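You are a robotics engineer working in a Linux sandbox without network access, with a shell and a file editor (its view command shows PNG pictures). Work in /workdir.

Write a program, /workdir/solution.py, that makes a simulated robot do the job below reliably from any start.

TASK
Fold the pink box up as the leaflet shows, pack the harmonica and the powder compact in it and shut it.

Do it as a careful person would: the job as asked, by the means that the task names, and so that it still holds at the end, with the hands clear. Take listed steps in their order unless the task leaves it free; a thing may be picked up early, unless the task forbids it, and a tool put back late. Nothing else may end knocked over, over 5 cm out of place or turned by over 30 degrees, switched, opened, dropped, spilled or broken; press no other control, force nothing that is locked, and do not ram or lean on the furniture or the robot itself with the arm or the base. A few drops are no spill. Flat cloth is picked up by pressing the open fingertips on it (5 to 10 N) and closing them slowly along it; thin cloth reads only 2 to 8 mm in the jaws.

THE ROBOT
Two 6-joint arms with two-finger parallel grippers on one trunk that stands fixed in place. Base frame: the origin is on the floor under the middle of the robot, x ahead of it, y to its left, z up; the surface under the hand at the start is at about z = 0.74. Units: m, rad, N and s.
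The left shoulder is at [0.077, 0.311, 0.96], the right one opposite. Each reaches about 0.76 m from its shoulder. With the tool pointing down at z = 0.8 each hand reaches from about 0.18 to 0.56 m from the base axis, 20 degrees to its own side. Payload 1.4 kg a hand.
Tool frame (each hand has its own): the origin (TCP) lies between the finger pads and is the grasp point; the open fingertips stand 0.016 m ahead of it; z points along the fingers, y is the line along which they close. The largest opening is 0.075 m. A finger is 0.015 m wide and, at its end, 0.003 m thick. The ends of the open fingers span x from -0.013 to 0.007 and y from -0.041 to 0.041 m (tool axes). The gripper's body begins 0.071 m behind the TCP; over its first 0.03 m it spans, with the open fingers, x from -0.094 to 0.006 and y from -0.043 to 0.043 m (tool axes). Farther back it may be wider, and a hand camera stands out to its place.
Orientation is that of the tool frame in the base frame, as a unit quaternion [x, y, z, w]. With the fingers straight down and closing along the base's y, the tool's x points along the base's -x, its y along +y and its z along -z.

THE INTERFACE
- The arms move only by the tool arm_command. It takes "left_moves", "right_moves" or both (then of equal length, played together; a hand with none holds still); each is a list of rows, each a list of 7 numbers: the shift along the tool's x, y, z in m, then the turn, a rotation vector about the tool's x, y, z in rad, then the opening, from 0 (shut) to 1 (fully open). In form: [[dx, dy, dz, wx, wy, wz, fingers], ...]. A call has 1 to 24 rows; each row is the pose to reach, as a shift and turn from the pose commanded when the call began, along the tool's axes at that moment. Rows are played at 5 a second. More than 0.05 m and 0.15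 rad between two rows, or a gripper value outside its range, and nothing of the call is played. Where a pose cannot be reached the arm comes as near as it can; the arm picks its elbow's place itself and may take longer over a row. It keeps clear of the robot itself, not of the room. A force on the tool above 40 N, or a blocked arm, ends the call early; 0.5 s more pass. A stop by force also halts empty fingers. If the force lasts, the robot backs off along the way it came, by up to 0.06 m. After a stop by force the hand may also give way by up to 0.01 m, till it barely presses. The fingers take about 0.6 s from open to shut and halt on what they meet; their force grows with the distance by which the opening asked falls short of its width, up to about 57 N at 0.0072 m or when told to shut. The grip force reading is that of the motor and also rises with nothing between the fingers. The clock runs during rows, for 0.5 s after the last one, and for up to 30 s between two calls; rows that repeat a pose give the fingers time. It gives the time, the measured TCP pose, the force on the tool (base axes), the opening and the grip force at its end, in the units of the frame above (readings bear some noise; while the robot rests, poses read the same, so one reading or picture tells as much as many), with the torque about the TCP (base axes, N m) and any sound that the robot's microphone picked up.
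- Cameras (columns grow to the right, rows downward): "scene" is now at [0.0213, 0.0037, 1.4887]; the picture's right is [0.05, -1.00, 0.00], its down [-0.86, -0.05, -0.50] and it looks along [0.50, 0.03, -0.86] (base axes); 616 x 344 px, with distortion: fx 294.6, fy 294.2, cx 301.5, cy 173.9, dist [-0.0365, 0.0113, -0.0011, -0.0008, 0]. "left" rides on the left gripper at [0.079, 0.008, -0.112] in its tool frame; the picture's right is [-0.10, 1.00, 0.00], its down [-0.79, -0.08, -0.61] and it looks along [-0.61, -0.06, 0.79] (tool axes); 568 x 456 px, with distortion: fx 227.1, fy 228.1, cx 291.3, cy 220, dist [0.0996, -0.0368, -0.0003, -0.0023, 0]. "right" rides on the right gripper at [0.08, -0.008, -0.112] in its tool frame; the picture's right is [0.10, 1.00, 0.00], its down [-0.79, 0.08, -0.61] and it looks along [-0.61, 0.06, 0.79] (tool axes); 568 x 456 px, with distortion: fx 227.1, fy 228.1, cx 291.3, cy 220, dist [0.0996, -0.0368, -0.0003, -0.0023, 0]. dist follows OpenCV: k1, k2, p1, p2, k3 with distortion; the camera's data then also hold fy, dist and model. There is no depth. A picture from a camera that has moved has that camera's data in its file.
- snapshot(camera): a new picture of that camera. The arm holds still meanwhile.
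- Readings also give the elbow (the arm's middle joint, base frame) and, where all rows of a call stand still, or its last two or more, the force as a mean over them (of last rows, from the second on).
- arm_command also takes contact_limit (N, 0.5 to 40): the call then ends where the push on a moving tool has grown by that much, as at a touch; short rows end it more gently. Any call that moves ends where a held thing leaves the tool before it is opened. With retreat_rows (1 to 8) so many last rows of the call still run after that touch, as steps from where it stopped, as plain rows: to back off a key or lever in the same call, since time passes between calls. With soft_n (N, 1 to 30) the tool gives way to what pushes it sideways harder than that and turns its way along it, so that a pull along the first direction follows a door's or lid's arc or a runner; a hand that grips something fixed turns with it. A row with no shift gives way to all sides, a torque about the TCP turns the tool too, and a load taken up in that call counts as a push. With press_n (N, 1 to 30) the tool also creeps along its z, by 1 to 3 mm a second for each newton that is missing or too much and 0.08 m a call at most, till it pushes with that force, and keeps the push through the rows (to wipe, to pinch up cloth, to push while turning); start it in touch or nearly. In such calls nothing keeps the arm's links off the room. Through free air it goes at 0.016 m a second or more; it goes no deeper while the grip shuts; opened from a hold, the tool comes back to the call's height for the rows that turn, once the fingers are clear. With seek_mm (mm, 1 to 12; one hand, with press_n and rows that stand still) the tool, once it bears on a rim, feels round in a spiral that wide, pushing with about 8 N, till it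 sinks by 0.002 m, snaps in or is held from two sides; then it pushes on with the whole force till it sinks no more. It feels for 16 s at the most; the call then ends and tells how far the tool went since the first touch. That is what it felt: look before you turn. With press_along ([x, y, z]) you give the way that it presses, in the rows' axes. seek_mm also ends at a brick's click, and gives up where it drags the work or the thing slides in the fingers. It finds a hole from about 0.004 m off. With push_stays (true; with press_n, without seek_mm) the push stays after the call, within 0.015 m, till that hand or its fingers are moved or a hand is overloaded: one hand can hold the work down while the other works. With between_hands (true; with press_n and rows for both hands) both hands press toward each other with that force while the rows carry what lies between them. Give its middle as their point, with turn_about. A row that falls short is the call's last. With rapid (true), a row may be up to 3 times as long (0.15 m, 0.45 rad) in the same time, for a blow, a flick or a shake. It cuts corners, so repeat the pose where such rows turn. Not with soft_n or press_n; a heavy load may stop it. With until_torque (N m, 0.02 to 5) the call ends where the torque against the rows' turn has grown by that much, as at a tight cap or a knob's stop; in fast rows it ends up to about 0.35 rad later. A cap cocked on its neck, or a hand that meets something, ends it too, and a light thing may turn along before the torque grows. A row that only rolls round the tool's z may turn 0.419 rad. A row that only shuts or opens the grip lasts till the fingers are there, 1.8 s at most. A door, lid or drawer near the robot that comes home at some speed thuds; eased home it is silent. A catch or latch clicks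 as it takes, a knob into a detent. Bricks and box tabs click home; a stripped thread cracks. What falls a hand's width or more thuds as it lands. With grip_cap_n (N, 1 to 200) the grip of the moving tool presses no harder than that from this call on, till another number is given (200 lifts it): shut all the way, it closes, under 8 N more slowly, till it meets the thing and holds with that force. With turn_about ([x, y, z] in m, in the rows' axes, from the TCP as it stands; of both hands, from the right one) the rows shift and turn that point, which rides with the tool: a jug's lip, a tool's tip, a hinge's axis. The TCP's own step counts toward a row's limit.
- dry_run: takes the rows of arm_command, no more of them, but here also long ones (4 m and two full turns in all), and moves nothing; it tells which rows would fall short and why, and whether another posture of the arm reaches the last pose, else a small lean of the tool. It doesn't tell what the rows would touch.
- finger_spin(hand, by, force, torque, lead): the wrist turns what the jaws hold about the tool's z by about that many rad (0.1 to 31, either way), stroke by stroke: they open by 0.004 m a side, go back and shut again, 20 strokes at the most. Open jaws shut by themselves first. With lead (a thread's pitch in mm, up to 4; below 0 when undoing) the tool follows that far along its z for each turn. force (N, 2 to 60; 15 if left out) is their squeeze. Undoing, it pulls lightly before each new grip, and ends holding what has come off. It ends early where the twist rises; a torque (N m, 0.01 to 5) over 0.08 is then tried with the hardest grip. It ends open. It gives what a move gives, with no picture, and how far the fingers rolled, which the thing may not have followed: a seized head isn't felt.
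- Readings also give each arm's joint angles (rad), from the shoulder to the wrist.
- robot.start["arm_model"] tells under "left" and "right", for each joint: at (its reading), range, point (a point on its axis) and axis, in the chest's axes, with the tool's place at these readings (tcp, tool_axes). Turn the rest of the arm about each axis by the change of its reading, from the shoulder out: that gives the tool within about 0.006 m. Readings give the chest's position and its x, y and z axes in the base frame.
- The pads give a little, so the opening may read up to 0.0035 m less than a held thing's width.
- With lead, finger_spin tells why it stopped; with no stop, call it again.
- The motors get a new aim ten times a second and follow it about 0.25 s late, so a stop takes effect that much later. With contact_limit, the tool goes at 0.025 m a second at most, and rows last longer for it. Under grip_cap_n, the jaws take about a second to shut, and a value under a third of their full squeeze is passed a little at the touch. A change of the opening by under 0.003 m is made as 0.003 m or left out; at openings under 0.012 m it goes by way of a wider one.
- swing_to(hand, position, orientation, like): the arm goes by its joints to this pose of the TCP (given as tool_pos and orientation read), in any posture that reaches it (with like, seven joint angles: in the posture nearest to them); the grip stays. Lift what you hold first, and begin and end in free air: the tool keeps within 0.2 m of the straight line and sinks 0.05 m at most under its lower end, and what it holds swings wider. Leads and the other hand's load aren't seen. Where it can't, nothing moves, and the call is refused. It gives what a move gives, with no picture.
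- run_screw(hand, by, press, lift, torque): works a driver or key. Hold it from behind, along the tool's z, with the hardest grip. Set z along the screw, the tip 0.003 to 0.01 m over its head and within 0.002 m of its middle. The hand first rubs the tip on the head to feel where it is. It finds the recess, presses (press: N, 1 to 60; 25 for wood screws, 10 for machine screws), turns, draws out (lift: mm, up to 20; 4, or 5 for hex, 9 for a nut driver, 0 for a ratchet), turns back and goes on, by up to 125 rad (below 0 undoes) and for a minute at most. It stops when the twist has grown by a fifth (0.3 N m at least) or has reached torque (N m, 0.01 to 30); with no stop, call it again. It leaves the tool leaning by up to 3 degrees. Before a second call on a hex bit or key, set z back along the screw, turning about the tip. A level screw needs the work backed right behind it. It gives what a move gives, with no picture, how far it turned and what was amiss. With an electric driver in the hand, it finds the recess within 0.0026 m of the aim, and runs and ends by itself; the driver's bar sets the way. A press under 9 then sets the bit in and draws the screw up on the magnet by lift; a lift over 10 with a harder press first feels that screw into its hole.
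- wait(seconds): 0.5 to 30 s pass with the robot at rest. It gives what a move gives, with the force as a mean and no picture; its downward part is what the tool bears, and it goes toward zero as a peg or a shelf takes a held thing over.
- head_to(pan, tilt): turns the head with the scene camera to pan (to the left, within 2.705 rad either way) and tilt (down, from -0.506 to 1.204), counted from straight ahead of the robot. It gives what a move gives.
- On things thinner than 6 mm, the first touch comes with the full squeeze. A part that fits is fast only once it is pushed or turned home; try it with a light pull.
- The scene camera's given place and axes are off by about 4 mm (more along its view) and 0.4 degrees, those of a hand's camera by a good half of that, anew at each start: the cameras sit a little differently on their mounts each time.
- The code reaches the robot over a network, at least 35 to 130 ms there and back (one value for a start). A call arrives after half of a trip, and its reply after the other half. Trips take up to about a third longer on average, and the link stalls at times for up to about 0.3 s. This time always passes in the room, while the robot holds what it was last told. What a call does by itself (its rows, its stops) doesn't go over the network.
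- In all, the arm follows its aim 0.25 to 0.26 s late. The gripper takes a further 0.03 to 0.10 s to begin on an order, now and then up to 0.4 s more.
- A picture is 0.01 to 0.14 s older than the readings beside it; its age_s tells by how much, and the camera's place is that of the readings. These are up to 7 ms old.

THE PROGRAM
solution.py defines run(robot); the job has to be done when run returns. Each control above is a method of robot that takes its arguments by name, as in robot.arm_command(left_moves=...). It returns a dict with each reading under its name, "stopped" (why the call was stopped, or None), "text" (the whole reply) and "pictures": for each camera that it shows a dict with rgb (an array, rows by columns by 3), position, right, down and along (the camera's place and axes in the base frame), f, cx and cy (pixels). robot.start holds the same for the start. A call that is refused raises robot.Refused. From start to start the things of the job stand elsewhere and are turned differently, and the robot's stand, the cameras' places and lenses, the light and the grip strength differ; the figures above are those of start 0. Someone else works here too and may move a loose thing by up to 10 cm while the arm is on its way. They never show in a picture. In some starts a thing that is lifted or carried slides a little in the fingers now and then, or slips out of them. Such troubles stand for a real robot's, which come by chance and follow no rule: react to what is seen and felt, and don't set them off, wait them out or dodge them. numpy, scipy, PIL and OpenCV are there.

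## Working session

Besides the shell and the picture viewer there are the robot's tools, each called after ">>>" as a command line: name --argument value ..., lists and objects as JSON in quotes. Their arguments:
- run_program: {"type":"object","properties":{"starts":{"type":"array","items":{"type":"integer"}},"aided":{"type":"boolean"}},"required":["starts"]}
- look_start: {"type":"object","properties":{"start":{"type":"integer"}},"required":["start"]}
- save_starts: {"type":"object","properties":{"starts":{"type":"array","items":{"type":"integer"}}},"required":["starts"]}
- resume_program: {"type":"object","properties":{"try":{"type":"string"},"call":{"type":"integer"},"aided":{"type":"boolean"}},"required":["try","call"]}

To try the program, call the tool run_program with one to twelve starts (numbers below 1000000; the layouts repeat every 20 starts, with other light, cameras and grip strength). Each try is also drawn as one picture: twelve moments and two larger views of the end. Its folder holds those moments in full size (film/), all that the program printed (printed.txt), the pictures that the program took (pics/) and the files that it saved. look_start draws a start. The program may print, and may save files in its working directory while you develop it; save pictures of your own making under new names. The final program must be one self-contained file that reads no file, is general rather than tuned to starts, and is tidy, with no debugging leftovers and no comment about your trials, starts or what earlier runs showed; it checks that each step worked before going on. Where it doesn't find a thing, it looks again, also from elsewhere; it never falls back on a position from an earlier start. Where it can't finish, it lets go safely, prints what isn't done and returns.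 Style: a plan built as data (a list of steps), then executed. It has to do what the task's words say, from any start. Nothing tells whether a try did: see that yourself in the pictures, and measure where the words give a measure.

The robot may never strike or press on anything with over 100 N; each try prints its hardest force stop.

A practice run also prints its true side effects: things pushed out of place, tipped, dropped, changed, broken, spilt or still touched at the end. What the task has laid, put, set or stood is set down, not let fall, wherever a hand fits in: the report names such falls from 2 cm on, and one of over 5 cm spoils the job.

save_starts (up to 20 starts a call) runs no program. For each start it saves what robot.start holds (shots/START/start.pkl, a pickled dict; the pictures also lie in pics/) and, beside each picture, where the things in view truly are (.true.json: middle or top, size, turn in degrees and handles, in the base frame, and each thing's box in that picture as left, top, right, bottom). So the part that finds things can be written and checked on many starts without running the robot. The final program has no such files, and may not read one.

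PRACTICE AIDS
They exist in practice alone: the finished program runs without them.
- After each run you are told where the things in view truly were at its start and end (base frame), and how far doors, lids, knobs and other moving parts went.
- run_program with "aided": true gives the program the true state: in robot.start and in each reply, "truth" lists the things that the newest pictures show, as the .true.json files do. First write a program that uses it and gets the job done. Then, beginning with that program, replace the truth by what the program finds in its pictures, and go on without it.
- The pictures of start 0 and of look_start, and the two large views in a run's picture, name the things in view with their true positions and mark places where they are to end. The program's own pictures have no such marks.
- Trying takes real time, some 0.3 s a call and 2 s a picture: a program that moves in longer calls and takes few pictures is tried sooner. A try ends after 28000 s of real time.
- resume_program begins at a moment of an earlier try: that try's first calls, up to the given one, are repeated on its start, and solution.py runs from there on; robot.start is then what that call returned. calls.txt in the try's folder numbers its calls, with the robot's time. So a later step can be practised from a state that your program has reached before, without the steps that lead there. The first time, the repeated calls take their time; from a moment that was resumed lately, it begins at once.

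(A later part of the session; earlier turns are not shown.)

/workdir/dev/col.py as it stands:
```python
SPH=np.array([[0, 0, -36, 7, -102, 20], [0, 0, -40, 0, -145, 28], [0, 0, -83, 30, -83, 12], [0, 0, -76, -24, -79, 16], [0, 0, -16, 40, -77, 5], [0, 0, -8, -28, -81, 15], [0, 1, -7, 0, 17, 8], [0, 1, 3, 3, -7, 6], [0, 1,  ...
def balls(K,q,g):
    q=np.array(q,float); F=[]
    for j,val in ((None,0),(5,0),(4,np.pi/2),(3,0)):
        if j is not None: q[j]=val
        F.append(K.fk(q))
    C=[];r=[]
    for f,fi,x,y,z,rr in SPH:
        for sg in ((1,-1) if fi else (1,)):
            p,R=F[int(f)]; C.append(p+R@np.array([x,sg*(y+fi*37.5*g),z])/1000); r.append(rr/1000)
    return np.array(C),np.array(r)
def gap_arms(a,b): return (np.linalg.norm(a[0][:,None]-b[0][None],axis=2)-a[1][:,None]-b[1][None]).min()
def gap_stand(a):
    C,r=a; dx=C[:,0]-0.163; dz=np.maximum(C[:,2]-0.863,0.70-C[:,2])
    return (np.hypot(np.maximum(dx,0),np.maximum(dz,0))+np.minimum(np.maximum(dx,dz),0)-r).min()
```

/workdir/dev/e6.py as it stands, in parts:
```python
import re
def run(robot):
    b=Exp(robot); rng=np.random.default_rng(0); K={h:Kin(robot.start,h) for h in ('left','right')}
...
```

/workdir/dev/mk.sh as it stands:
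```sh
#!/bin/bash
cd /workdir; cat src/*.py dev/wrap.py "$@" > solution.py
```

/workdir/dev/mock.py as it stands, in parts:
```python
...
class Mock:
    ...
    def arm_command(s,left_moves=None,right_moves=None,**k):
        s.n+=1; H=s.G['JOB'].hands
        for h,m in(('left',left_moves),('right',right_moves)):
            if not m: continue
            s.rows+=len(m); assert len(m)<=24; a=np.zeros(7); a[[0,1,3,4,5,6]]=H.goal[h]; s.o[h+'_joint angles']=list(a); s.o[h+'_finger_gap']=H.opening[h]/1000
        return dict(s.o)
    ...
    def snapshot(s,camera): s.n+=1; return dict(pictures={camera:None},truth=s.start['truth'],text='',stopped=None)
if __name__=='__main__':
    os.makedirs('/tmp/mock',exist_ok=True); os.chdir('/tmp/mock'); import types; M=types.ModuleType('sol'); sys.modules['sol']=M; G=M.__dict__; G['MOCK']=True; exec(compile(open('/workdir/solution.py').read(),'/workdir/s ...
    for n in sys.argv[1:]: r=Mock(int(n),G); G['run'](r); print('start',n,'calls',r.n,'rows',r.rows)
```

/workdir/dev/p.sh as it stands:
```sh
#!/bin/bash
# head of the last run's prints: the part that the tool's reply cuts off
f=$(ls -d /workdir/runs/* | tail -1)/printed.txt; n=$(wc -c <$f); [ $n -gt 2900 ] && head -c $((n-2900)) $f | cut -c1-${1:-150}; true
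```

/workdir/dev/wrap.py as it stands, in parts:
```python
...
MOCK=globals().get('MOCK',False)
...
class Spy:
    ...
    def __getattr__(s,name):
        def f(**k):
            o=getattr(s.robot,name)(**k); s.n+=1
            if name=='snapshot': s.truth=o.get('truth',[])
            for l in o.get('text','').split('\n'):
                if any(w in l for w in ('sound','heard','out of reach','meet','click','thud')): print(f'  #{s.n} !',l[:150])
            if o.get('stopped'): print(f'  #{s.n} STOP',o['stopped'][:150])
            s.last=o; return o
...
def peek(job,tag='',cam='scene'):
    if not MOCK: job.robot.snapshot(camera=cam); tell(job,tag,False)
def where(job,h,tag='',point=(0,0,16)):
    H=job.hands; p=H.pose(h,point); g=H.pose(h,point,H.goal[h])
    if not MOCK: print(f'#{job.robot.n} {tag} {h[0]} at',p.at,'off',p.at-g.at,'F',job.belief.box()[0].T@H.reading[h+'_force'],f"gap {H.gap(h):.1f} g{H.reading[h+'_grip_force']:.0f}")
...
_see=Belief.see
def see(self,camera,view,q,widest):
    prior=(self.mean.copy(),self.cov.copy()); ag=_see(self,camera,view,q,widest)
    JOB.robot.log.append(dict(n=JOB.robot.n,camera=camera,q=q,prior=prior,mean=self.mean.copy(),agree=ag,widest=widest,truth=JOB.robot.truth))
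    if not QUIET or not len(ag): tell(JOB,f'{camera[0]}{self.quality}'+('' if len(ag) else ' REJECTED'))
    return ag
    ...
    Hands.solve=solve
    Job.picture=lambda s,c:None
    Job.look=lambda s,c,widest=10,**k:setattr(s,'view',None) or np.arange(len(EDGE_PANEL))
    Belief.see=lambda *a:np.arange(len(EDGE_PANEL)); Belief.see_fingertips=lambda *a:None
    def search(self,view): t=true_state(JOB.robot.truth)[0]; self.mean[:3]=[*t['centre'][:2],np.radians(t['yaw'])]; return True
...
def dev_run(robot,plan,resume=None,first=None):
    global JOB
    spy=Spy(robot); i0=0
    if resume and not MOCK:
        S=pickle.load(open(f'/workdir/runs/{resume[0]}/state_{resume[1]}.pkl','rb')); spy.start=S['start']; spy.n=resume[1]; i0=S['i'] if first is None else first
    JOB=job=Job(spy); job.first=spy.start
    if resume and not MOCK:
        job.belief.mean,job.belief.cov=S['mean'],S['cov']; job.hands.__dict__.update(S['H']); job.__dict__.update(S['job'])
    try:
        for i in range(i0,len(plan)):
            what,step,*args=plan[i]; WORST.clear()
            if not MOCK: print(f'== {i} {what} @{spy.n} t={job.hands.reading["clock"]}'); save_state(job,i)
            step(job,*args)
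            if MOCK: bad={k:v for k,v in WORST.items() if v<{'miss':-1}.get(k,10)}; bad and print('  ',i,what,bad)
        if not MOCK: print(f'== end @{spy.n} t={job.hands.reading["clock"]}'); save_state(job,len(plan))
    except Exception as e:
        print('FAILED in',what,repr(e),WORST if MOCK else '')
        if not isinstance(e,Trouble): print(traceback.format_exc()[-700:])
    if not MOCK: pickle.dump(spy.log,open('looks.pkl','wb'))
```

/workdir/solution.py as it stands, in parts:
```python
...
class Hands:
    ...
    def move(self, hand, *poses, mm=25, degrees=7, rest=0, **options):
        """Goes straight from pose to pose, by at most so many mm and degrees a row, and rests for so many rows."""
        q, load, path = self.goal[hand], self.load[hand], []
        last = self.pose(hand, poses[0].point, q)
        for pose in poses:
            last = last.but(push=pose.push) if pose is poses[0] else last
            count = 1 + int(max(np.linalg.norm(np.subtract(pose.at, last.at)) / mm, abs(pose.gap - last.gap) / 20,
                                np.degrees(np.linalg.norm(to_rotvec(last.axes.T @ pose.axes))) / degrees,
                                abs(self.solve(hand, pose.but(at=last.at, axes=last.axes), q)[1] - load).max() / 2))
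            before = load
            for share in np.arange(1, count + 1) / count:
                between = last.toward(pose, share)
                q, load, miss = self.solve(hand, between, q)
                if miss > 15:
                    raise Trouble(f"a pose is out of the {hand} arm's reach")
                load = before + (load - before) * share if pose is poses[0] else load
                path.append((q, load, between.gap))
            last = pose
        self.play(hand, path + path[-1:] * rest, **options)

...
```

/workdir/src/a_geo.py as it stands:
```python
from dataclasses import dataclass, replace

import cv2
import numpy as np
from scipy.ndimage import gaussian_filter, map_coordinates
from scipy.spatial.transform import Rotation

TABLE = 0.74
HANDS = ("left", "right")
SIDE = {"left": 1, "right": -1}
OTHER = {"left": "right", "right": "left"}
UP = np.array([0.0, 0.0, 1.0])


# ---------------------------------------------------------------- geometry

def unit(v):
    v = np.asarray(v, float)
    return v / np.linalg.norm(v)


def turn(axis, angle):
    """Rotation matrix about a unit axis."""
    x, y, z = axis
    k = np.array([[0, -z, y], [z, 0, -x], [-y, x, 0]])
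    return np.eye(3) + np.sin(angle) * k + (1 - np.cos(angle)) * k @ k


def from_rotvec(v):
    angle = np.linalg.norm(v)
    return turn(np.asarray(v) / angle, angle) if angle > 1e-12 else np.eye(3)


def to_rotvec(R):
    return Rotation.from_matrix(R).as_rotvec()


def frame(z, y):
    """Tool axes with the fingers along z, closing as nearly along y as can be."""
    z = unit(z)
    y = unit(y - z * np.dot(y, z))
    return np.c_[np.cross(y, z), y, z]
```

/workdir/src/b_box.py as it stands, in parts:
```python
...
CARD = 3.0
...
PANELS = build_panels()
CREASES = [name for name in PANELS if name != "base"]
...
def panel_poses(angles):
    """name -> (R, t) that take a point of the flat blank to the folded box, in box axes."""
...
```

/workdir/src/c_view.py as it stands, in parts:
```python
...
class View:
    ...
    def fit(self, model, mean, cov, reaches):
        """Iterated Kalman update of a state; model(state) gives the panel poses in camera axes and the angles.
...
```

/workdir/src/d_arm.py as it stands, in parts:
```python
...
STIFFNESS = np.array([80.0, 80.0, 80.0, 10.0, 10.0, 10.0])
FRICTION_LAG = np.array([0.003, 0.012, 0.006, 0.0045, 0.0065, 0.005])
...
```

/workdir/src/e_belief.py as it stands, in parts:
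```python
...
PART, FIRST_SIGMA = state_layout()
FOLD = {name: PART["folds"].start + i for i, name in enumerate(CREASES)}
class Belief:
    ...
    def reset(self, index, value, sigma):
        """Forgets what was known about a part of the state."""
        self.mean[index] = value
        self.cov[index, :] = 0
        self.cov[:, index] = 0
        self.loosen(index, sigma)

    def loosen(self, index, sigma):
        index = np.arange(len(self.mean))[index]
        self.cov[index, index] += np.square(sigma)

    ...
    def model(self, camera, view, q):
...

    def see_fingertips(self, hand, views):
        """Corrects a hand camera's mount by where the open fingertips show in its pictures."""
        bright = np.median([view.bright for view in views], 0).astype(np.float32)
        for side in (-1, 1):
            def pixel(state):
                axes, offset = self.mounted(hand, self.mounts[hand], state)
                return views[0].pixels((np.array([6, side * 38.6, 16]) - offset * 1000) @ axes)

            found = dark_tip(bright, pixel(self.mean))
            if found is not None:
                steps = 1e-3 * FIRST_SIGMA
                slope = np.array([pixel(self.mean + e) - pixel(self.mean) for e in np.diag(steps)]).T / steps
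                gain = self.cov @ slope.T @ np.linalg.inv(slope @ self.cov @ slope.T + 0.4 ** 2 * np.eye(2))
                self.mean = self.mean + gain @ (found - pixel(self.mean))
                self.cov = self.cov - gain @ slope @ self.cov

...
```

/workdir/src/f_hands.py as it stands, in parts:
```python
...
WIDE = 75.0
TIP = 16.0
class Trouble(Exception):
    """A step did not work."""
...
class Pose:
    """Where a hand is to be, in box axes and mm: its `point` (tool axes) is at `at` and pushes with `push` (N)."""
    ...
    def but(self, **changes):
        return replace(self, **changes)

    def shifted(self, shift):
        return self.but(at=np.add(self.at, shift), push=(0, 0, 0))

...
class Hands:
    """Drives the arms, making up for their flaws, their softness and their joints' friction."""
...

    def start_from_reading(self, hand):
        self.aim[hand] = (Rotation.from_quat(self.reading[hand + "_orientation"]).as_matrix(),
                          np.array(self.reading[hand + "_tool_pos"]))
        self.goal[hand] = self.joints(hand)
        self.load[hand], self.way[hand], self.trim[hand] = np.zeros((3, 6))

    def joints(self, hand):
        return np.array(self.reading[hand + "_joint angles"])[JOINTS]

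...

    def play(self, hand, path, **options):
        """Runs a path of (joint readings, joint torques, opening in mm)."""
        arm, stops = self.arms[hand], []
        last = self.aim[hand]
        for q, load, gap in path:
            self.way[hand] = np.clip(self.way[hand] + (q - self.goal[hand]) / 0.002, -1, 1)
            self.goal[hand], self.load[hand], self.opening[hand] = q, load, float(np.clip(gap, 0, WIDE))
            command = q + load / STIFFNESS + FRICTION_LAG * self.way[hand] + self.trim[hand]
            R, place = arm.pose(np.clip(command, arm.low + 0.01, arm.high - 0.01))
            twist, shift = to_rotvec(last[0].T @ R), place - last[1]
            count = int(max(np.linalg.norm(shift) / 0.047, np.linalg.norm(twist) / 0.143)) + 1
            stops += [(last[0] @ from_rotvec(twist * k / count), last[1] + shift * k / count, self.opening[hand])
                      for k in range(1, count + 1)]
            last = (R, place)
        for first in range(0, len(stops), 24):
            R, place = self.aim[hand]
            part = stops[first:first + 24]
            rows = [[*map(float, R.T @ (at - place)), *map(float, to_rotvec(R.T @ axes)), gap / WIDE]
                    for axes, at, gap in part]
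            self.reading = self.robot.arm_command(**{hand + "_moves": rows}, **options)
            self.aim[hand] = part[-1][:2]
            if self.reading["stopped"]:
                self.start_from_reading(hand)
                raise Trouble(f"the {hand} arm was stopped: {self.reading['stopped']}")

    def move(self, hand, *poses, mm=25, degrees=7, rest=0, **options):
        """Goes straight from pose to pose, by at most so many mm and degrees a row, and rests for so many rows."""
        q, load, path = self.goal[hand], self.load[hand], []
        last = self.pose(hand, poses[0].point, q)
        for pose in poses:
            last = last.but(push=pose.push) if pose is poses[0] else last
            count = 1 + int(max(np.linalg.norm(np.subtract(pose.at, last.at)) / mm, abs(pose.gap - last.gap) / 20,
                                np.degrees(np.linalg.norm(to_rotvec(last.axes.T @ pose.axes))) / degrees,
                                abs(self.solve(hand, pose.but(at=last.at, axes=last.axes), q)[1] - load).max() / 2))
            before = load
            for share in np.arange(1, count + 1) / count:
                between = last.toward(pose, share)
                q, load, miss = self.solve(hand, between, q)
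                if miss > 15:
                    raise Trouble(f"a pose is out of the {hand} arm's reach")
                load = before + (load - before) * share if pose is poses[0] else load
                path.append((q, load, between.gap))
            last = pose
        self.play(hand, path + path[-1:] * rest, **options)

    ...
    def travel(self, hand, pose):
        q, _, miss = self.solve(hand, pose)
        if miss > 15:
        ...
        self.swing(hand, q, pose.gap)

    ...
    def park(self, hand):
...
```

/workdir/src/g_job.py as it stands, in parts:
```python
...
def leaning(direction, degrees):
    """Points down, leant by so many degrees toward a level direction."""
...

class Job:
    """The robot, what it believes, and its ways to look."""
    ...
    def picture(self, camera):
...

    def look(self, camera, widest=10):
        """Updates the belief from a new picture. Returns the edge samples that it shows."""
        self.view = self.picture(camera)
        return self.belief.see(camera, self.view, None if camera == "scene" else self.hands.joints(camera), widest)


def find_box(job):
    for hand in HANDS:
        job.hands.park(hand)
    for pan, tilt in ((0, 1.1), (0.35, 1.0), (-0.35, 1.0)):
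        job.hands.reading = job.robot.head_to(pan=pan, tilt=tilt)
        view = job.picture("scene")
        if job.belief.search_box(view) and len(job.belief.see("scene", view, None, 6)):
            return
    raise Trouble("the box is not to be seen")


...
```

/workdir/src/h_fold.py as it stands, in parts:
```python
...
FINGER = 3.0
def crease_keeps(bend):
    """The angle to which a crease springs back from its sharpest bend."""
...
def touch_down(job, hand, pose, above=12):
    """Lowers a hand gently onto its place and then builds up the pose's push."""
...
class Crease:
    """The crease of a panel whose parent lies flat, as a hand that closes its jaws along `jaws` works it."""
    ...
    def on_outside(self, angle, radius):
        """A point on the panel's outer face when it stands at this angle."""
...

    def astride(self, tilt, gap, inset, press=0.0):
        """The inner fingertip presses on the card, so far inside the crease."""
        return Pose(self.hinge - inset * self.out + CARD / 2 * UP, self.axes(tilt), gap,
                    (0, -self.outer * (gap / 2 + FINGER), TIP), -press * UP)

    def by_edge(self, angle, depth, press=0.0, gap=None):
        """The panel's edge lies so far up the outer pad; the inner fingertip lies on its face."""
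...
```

```bash
cd /workdir
python3 - <<'E'
s=open('src/f_hands.py').read()
a=s.index('    def play('); b=s.index('    def move(')
s=s[:a]+'''    def play(self, hand, path, **options):
        """Runs a path of (joint readings, joint torques, opening in mm)."""
        arm, queue = self.arms[hand], []
        for q, load, gap in path:
            self.way[hand] = np.clip(self.way[hand] + (q - self.goal[hand]) / 0.002, -1, 1)
            self.goal[hand], self.load[hand], self.opening[hand] = q, load, float(np.clip(gap, 0, WIDE))
            command = q + load / STIFFNESS + FRICTION_LAG * self.way[hand] + self.trim[hand]
            queue.append((*arm.pose(np.clip(command, arm.low + 0.01, arm.high - 0.01)), self.opening[hand]))
        while queue:
            R, place = last = self.aim[hand]
            part = []
            while queue and len(part) < 24:
                twist, shift = to_rotvec(last[0].T @ queue[0][0]), queue[0][1] - last[1]
                count = int(max(np.linalg.norm(shift) / 0.047, np.linalg.norm(twist) / 0.143)) + 1
                last = (last[0] @ from_rotvec(twist / count), last[1] + shift / count)
                part.append((*last, queue[0][2] if count > 1 else queue.pop(0)[2]))
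            rows = [[*map(float, R.T @ (at - place)), *map(float, to_rotvec(R.T @ axes)), gap / WIDE]
                    for axes, at, gap in part]
            self.reading = self.robot.arm_command(**{hand + "_moves": rows}, **options)
            stopped = self.reading["stopped"]
            self.aim[hand] = self.read_pose(hand) if stopped else last
            if stopped and "left the tool" in stopped:
                row = re.search(r"row (\\d+)", stopped)
                queue = part[min(int(row[1]) if row else 0, len(part) - 1):] + queue
            elif stopped:
                self.start_from_reading(hand)
                raise Trouble(f"the {hand} arm was stopped: {stopped}")

'''+s[b:]
s=s.replace('''    def start_from_reading(self, hand):
        self.aim[hand] = (Rotation.from_quat(self.reading[hand + "_orientation"]).as_matrix(),
                          np.array(self.reading[hand + "_tool_pos"]))
        self.goal[hand] = self.joints(hand)
''','''    def read_pose(self, hand):
        return (Rotation.from_quat(self.reading[hand + "_orientation"]).as_matrix(),
                np.array(self.reading[hand + "_tool_pos"]))

    def start_from_reading(self, hand):
        self.aim[hand], self.goal[hand] = self.read_pose(hand), self.joints(hand)
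''')
open('src/f_hands.py','w').write(s)
s=open('src/a_geo.py').read(); open('src/a_geo.py','w').write('import re\n'+s)

s=open('src/e_belief.py').read()
a=s.index('    def see(self'); b=s.index('    def see_fingertips')
s=s[:a]+'''    def see(self, camera, view, q, widest, guesses=({},)):
        """Takes in a view of the box, starting from whichever guess at some folds explains it best.

        Returns the edge samples that agree; none if they are too few."""
        self.reset(PART["slack"], 0, FIRST_SIGMA[PART["slack"]])
        reaches = [reach for reach in (32, 24, 16, 10, 6, 4, 3, 3) if reach <= widest]
        fits = []
        for guess in guesses:
            mean = self.mean.copy()
            mean[[FOLD[name] for name in guess]] = list(guess.values())
            fits.append(view.fit(self.model(camera, view, q), mean, self.cov, reaches))
        mean, cov, agree, sought = max(fits, key=lambda fit: len(fit[2]))
        self.quality = (len(agree), sought)
        if len(agree) < max(25, 0.3 * sought):
            return agree[:0]
        self.mean, self.cov = mean, cov
        return agree

'''+s[b:]
open('src/e_belief.py','w').write(s)

s=open('src/g_job.py').read()
a=s.index('    def look(self'); b=s.index('def find_box')
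s=s[:a]+'''    def look(self, camera, widest=10, guesses=({},)):
        """Updates the belief from a new picture. Returns the edge samples that it shows."""
        self.view = self.picture(camera)
        q = None if camera == "scene" else self.hands.joints(camera)
        return self.belief.see(camera, self.view, q, widest, guesses)

    def check(self, camera, **expected):
        """Looks at a box that may have slid, and whose named folds are expected at one of some angles."""
        self.belief.loosen(PART["box"], (0.008, 0.008, 0.05))
        for name, angles in expected.items():
            self.belief.reset(FOLD[name], angles[0], 8)
        guesses = [dict(zip(expected, angles)) for angles in zip(*expected.values())] or [{}]
        return self.look(camera, 16, guesses)

    def angle(self, name):
        return self.belief.mean[FOLD[name]]


'''+s[b:]
open('src/g_job.py','w').write(s)

s=open('dev/wrap.py').read()
s=s.replace("def see(self,camera,view,q,widest):","def see(self,camera,view,q,widest,guesses=({},)):").replace("_see(self,camera,view,q,widest)","_see(self,camera,view,q,widest,guesses)").replace("widest=widest,truth","widest=widest,guesses=guesses,rgb=view.rgb.clip(0,255).astype(np.uint8),pic=JOB.robot.last['pictures'][camera],truth").replace("rgb=view.rgb.clip(0,255).astype(np.uint8),","")
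s=s.replace("lambda s,c,widest=10,**k:","lambda s,c,*a,**k:")
s=s.replace("print(f'  #{s.n} STOP',o['stopped'][:150])","print(f'  #{s.n} STOP',o['stopped'][8:75])")
open('dev/wrap.py','w').write(s)

s=open('src/h_fold.py').read()
s+='''

def pry_up(job, hand, crease):
    """Pins the card with one fingertip, grips the lying panel's edge with the other pad and tilts the hand."""
    inset, press, tilt = 12, 27, 44
    gap = inset + crease.width - FINGER
    touch_down(job, hand, crease.astride(-3, WIDE, inset, press))
    job.hands.move(hand, crease.astride(-3, gap, inset, press).but(gap=gap - 14), rest=2, grip_cap_n=18)
    job.hands.move(hand, crease.astride(tilt, gap - 4, inset - 4, press).but(gap=gap - 18), degrees=6)
    job.hands.move(hand, crease.astride(tilt, gap, inset - 4, 15).but(gap=WIDE), rest=1, grip_cap_n=200)
    job.hands.move(hand, crease.astride(tilt, WIDE, inset - 4), crease.astride(tilt / 2, WIDE, inset).shifted(20 * UP),
                   crease.hover())
    return crease_keeps(tilt + 4)


def pinch_over(job, hand, crease, top):
    """Shuts the jaws on a raised panel, which stands it up, and bends it on to the angle `top`."""
    angle = job.angle(crease.name)
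    depth = min(crease.on_outside(angle, crease.width)[2] - 3, 20)
    start = crease.by_edge(angle, depth, gap=WIDE).shifted(8 * crease.out)
    touch_down(job, hand, start.but(push=-4 * UP) if depth < 20 else start, above=25)
    poses = [crease.by_edge(a, depth, 6) for a in (angle, 30, 40, 50, 65, 90, min(top, 145)) if a >= angle]
    job.hands.move(hand, *[pose.but(gap=max(pose.gap - 5, 0)) for pose in poses], mm=6, degrees=5, rest=1)
    kept = crease_keeps(top)
    if top > 145:
        def on_face(angle, tilt, gap, press):
            return Pose(crease.on_outside(angle, crease.width - depth), crease.axes(tilt), gap,
                        (0, crease.outer * gap / 2, TIP), -press * UP)
        job.hands.move(hand, on_face(145, 45, 14, 5), on_face(145, 20, 28, 5), on_face(155, 8, 28, 6),
                       on_face(top, 0, 28, 14), mm=6, rest=2)
        job.hands.move(hand, *[on_face(a, 0, 28, 0).shifted(3 * leaning(crease.out, a))
                               for a in (160, 130, 105, kept - 12)], mm=12)
    else:
        job.hands.move(hand, crease.by_edge(90, depth, 3, gap=0), crease.by_edge(kept - 8, depth, gap=50), mm=10, rest=1)
    job.hands.move(hand, job.hands.pose(hand).shifted(35 * UP), crease.hover(kept))
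    return kept


def fold_lying(job, hand, crease, top, enough):
    """Folds a panel that lies on the table till it stays at `enough` degrees."""
    job.hands.travel(hand, crease.hover().shifted(60 * UP))
    job.hands.move(hand, crease.hover())
    job.check(hand)
    for _ in range(6):
        before = job.angle(crease.name)
        if before >= enough:
            job.hands.move(hand, job.hands.pose(hand).shifted(40 * UP))
            return
        kept = pry_up(job, hand, crease) if before < 12 else pinch_over(job, hand, crease, top)
        job.check(hand, **{crease.name: (kept, (kept + before) / 2, before)})
    raise Trouble(f"the {crease.name} panel does not stay up")


def on_panel(angles, name, spot, pointing, face, gap=0.0, press=0.0):
    """Fingertips at a spot of a panel, pointing along it, with the tool's y out of its inner (1) or outer (-1) face."""
    R, t = panel_poses(angles)[name]
    return Pose(R @ (*spot, CARD / 2) + t, R @ frame((*pointing, 0), face * UP), gap, push=-press * UP)


def back_off(pose, mm):
    return pose.shifted(-mm * pose.axes[:, 2])


def pin(job, hand, spot, axes):
    """Holds the card down on the table with the shut fingertips."""
    pose = Pose((*spot, CARD), axes, 0, push=-14 * UP)
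    job.hands.travel(hand, pose.shifted(110 * UP))
    touch_down(job, hand, pose)


def unpin(job, hand):
    pose = job.hands.pose(hand)
    job.hands.move(hand, pose, pose.shifted(110 * UP))
    job.hands.park(hand)


def fold_ear(job, hand, name, face):
    """Pinches an ear from above and twists it well past its place."""
    side, (u, v), (_, dv), _ = PANELS[name]
    s, stands, top = np.sign(u), job.angle(side), 142

    def grip(ear, wall=88, gap=0.0):
        return on_panel({**job.belief.angles(), side: wall, name: ear}, name, (s * 120, v + dv * 34), (-s, 0), face, gap)

    def around(ear):
        return grip(ear, gap=45).but(at=grip(ear, stands).at + 3 * s * U)

    job.hands.travel(hand, around(0).shifted(85 * UP))
    job.hands.move(hand, around(0).shifted(40 * UP))
    job.check(hand)
    job.hands.move(hand, around(0), mm=14)
    job.hands.move(hand, grip(0), mm=4, rest=1)
    job.hands.move(hand, *[grip(ear) for ear in np.linspace(0, top, 7)[1:]], rest=1)
    held = job.hands.gap(hand) > 0.8
    kept = crease_keeps(top)
    job.hands.move(hand, grip(110), grip(kept), around(kept), around(kept).shifted(85 * UP), mm=14)
    job.check(hand, **{name: (kept, kept / 2, 0)})
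    if not held or job.angle(name) < 50:
        raise Trouble(f"the {name} does not stay in")


def hold_side(job, hand):
    """Pinches the far side wall and presses the box onto the table."""
    def grip(wall, gap, press=0.0):
        return on_panel({**job.belief.angles(), "side+": wall}, "side+", (122, 25), (-1, -0.85), -1, gap, press)

    around = grip(86, 40).but(at=grip(job.angle("side+"), 0).at)
    job.hands.travel(hand, around.shifted(90 * UP))
    job.hands.move(hand, around.shifted(35 * UP))
    job.hands.move(hand, around, mm=14)
    job.hands.move(hand, grip(86, 0), mm=4, rest=1)
    job.hands.move(hand, grip(86, 0, 16))


def let_go(job, hand, gap=40):
    pose = job.hands.pose(hand)
    job.hands.move(hand, pose.but(gap=job.hands.opening[hand]), pose.but(gap=gap), rest=1)
    job.hands.move(hand, pose.but(gap=gap).shifted(90 * UP))
    job.hands.park(hand)


def on_inner_wall(front, bend, lean, gap, u=-15):
    """The leading fingertip on the inner wall's outer face; gap None puts the other behind the front wall."""
    rim = min(0.55 * bend, 90)
    R, t = panel_poses({**dict.fromkeys(CREASES, 0), "front": front, "rim": rim, "inner": bend - rim})["inner"]
    at = R @ (u, -185, 0) + t
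    if gap is None:
        gap = (at[1] + 78) / np.cos(np.radians(lean))
    return Pose(at, frame(leaning(V, lean), -V), gap, (0, -gap / 2 - FINGER * (front + bend < 170), TIP))


def roll_front(job, hand):
    """Gets under the pried inner wall, pushes the front wall up, rolls the inner wall over the ears and squeezes it home."""
    bend = job.angle("rim") + job.angle("inner")
    start = on_inner_wall(0, bend, 45, 0)
    start = start.but(at=(start.at[0], -196, 8))
    job.hands.travel(hand, start.shifted((0, -30, 90)))
    job.hands.move(hand, start.shifted((0, -22, 15)))
    job.hands.move(hand, start.shifted((0, -15, 0)), start, mm=6)
    bend += 9
    lift = [on_inner_wall(front, bend, 45, gap) for front, gap in ((8, 0), (20, 0), (35, 0), (50, 30), (70, WIDE), (90, WIDE))]
    roll = [on_inner_wall(90, *rest) for rest in ((60, 36, WIDE), (80, 26, 66), (100, 16, None), (120, 6, None),
                                                  (140, 0, None), (160, 0, None), (180, 0, None))]
    for k, pose in enumerate(lift + roll):
        job.hands.move(hand, pose, mm=8); where(job, hand, 'roll', pose.point); k % 2 and peek(job)
    job.hands.move(hand, roll[-1].but(gap=0), rest=3); where(job, hand, 'squeeze', pose.point); peek(job)
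'''
s=s.replace('''    def astride(self''','''    def hover(self, angle=0):
        """Open jaws over the panel, from where the hand's camera sees it."""
        return self.astride(-3, WIDE, 12).shifted((45 + 0.6 * angle) * UP)

    def astride(self''')
open('src/h_fold.py','w').write(s)
E
cat > dev/x4.py <<'E'
def pry_inner(job,h):
    C=Crease('inner',0,-V); job.hands.travel(h,C.hover().shifted(70*UP)); job.hands.move(h,C.hover()); job.check(h)
    k=pry_up(job,h,C); job.check(h,rim=(k/2,0),inner=(k/2,0)); job.hands.move(h,job.hands.pose(h).shifted(50*UP))
PLAN=[("find",find_box),
 ('s+',fold_lying,'left',Crease('side+',25,U),136,62),('s-',fold_lying,'left',Crease('side-',25,U),136,62),
 ('pin',pin,'left',(30,200),frame(-UP,U+0.5*V)),('fe+',fold_ear,'right','front ear+',1),('fe-',fold_ear,'right','front ear-',1),('be-',fold_ear,'right','back ear-',1),('unpin',unpin,'left'),
 ('pin',pin,'right',(0,-165),frame(-UP,V)),('be+',fold_ear,'left','back ear+',-1),('unpin',unpin,'right'),('park',lambda j:j.hands.park('left')),
 ('pry',pry_inner,'right'),('hold',hold_side,'left'),('roll',roll_front,'right'),('go',let_go,'left'),('go',let_go,'right')]
def run(robot): dev_run(robot,PLAN,('022_start10',30),1)
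E
python3 - <<'E'
s=open('/workdir/dev/wrap.py').read()
s=s.replace("            step(job,*args)\n","""            try: step(job,*args)
            except Trouble as e:
                if not MOCK: raise
                print('  ',i,what,e)
""").replace("    Job.picture=lambda","    Hands.gap=lambda s,h:max(s.opening[h],2)\n    Job.picture=lambda")
open('/workdir/dev/wrap.py','w').write(s)
E
dev/mk.sh dev/x4.py; time OMP_NUM_THREADS=1 python3 dev/mock.py 10 17 2
```

```text
Traceback (most recent call last):
  File "/workdir/dev/mock.py", line 22, in <module>
    for n in sys.argv[1:]: r=Mock(int(n),G); G['run'](r); print('start',n,'calls',r.n,'rows',r.rows)
                                             ~~~~~~~~^^^
  File "/workdir/solution.py", line 989, in run
    def run(robot): dev_run(robot,PLAN,('022_start10',30),1)
                    ~~~~~~~^^^^^^^^^^^^^^^^^^^^^^^^^^^^^^^^^
  File "/workdir/solution.py", line 964, in dev_run
    JOB=job=Job(spy); job.first=spy.start
            ~~~^^^^^
  File "/workdir/solution.py", line 635, in __init__
    self.hands = Hands(robot, self.belief)
                 ~~~~~^^^^^^^^^^^^^^^^^^^^
  File "/workdir/solution.py", line 512, in __init__
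    self.opening = {hand: min(WIDE, self.gap(hand)) for hand in HANDS}
                                    ~~~~~~~~^^^^^^
  File "/workdir/solution.py", line 949, in <lambda>
    Hands.gap=lambda s,h:max(s.opening[h],2)
                             ^^^^^^^^^
AttributeError: 'Hands' object has no attribute 'opening'

real	0m0.413s
user	0m0.278s
sys	0m0.071s
```

```bash
cd /workdir && sed -i 's/Hands.gap=lambda s,h:max(s.opening\[h\],2)/Hands.gap=lambda s,h:max(s.reading[h+"_finger_gap"]*1000,2)/' dev/wrap.py && dev/mk.sh dev/x4.py; wc -l src/*; time OMP_NUM_THREADS=1 python3 dev/mock.py 10 17 2
```

```text
   44 src/a_geo.py
   78 src/b_box.py
  158 src/c_view.py
   60 src/d_arm.py
  131 src/e_belief.py
  142 src/f_hands.py
   72 src/g_job.py
  197 src/h_fold.py
  882 total
   4 fe+ a pose is out of the right arm's reach
   4 fe+ {'miss': -45}
   6 be- a pose is out of the right arm's reach
   6 be- {'miss': -24}
   12 pry a pose is out of the right arm's reach
   12 pry {'miss': -84}
   14 roll a pose is out of the right arm's reach
   14 roll {'miss': -38}
   16 go a pose is out of the right arm's reach
   16 go {'miss': -22}
start 10 calls 67 rows 504
   2 s- {'stand': -4}
   6 be- a pose is out of the right arm's reach
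   6 be- {'miss': -39}
   12 pry a pose is out of the right arm's reach
   12 pry {'miss': -70}
   14 roll a pose is out of the right arm's reach
   14 roll {'miss': -38}
   16 go a pose is out of the right arm's reach
   16 go {'miss': -22}
start 17 calls 74 rows 591
   4 fe+ {'miss': -13}
   6 be- a pose is out of the right arm's reach
   6 be- {'miss': -34}
   12 pry a pose is out of the right arm's reach
   12 pry {'miss': -74}
   14 roll a pose is out of the right arm's reach
   14 roll {'miss': -42}
   16 go a pose is out of the right arm's reach
   16 go {'miss': -22}
start 2 calls 75 rows 595
real	0m3.368s
user	0m3.333s
sys	0m0.044s
```

```bash
cd /workdir && cat > dev/feas.py <<'E'
"""python3 dev/feas.py x,y,yaw ... [steps=a:b] [v] : runs PLAN of solution.py kinematically at these box poses"""
import sys,types,os,itertools; sys.path.insert(0,'/workdir/dev')
from mock import *
os.makedirs('/tmp/mock',exist_ok=True); os.chdir('/tmp/mock')
M=types.ModuleType('sol'); sys.modules['sol']=M; G=M.__dict__; G['MOCK']=True
exec(compile(open('/workdir/solution.py').read().replace('miss > 15','False'),'/workdir/solution.py','exec'),G)
VERB='v' in sys.argv; LIM={'miss':-2,'table':4,'limit':-10,'arms':8,'stand':8}
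_s=G['Hands'].solve; BAD=[]
def solve(self,h,pose,seed=None):
    r=_s(self,h,pose,seed)
    if r[2]>3: BAD.append((round(r[2]),h[0],np.round(pose.at),np.round(pose.axes[:,2],2).tolist(),np.round(r[0],2).tolist()))
    return r
G['Hands'].solve=solve
def go(pose,plan=None,angles={}):
    job=G['JOB']=G['Job'](G['Spy'](Mock(17,G))); job.belief.mean[:3]=[pose[0]/1000,pose[1]/1000,np.radians(pose[2])]
    for n,a in angles.items(): job.belief.mean[G['FOLD'][n]]=a
    for h in('left','right'): job.hands.park(h)
    out=[]
    for i,(what,step,*args) in enumerate(plan or G['PLAN'][1:]):
        G['WORST'].clear(); BAD.clear()
        try: step(job,*args)
        except G['Trouble'] as e: G['WORST']['T'+str(e)[:20]]=-99
        bad={k:v for k,v in G['WORST'].items() if v<LIM.get(k,0)}; out.append((what,bad))
        if VERB and BAD: print('    ',what,len(BAD),*max(BAD,key=lambda b:b[0]))
    return out
def show(pose,out): print(pose,' | '.join(f"{w} "+','.join(f'{k[0]}{v}' for k,v in b.items()) for w,b in out if b))
if __name__=='__main__':
    for a in sys.argv[1:]:
        if ',' in a:
            for p in itertools.product(*[map(float,x.split('/')) for x in a.split(',')]): show(p,go(p))
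E
OMP_NUM_THREADS=1 python3 dev/feas.py 335,20,20 v
```

```text
     be- 74 178 r [-62.  48.  41.] [0.03, 0.0, -1.0] [0.51, 1.22, 1.78, 1.51, 0.06, 2.03]
     pry 60 82 r [   0. -130.  118.] [-0.0, 0.05, -1.0] [0.74, 0.4, 1.85, 0.96, 1.87, -2.03]
     roll 118 121 r [-15. -41.  30.] [0.0, -0.0, -1.0] [0.34, 0.82, 1.72, 0.96, 0.99, 2.03]
(335.0, 20.0, 20.0) s- s-3 | be- m-178,t-40 | pry m-82,l-37 | roll m-121,t0
```

```bash
cd /workdir; ls; ls src dev runs | head -100; wc -l src/*
```

```text
dev
pics
runs
shots
solution.py
src
start0
v
dev:
cam.py
col.py
e1.py
e10.py
e11.py
e2.py
e3.py
e4.py
e5.py
e6.py
e7.py
e8.py
e9.py
feas.py
fit0.py
fitcol.py
kin.py
lib0.py
lib1.py
lib2.py
load.py
mk.sh
mock.py
off.py
p.sh
show.py
wrap.py
x1.py
x2.py
x3.py
x4.py

runs:
002_start18
003_start17
004_start17
005_start4
006_start17
007_start17
008_start17
009_start17
010_start17
011_start14
012_start17
013_start14
014_start14
015_start14
016_start14
017_start14
018_start14
019_start14
020_start10
020_start14
020_start17
021_start14
021_start17
022_start10
023_start10
024_start10
025_start10

src:
a_geo.py
b_box.py
c_view.py
d_arm.py
e_belief.py
f_hands.py
g_job.py
h_fold.py
   44 src/a_geo.py
   78 src/b_box.py
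  158 src/c_view.py
   60 src/d_arm.py
  131 src/e_belief.py
  142 src/f_hands.py
   72 src/g_job.py
  197 src/h_fold.py
  882 total
```

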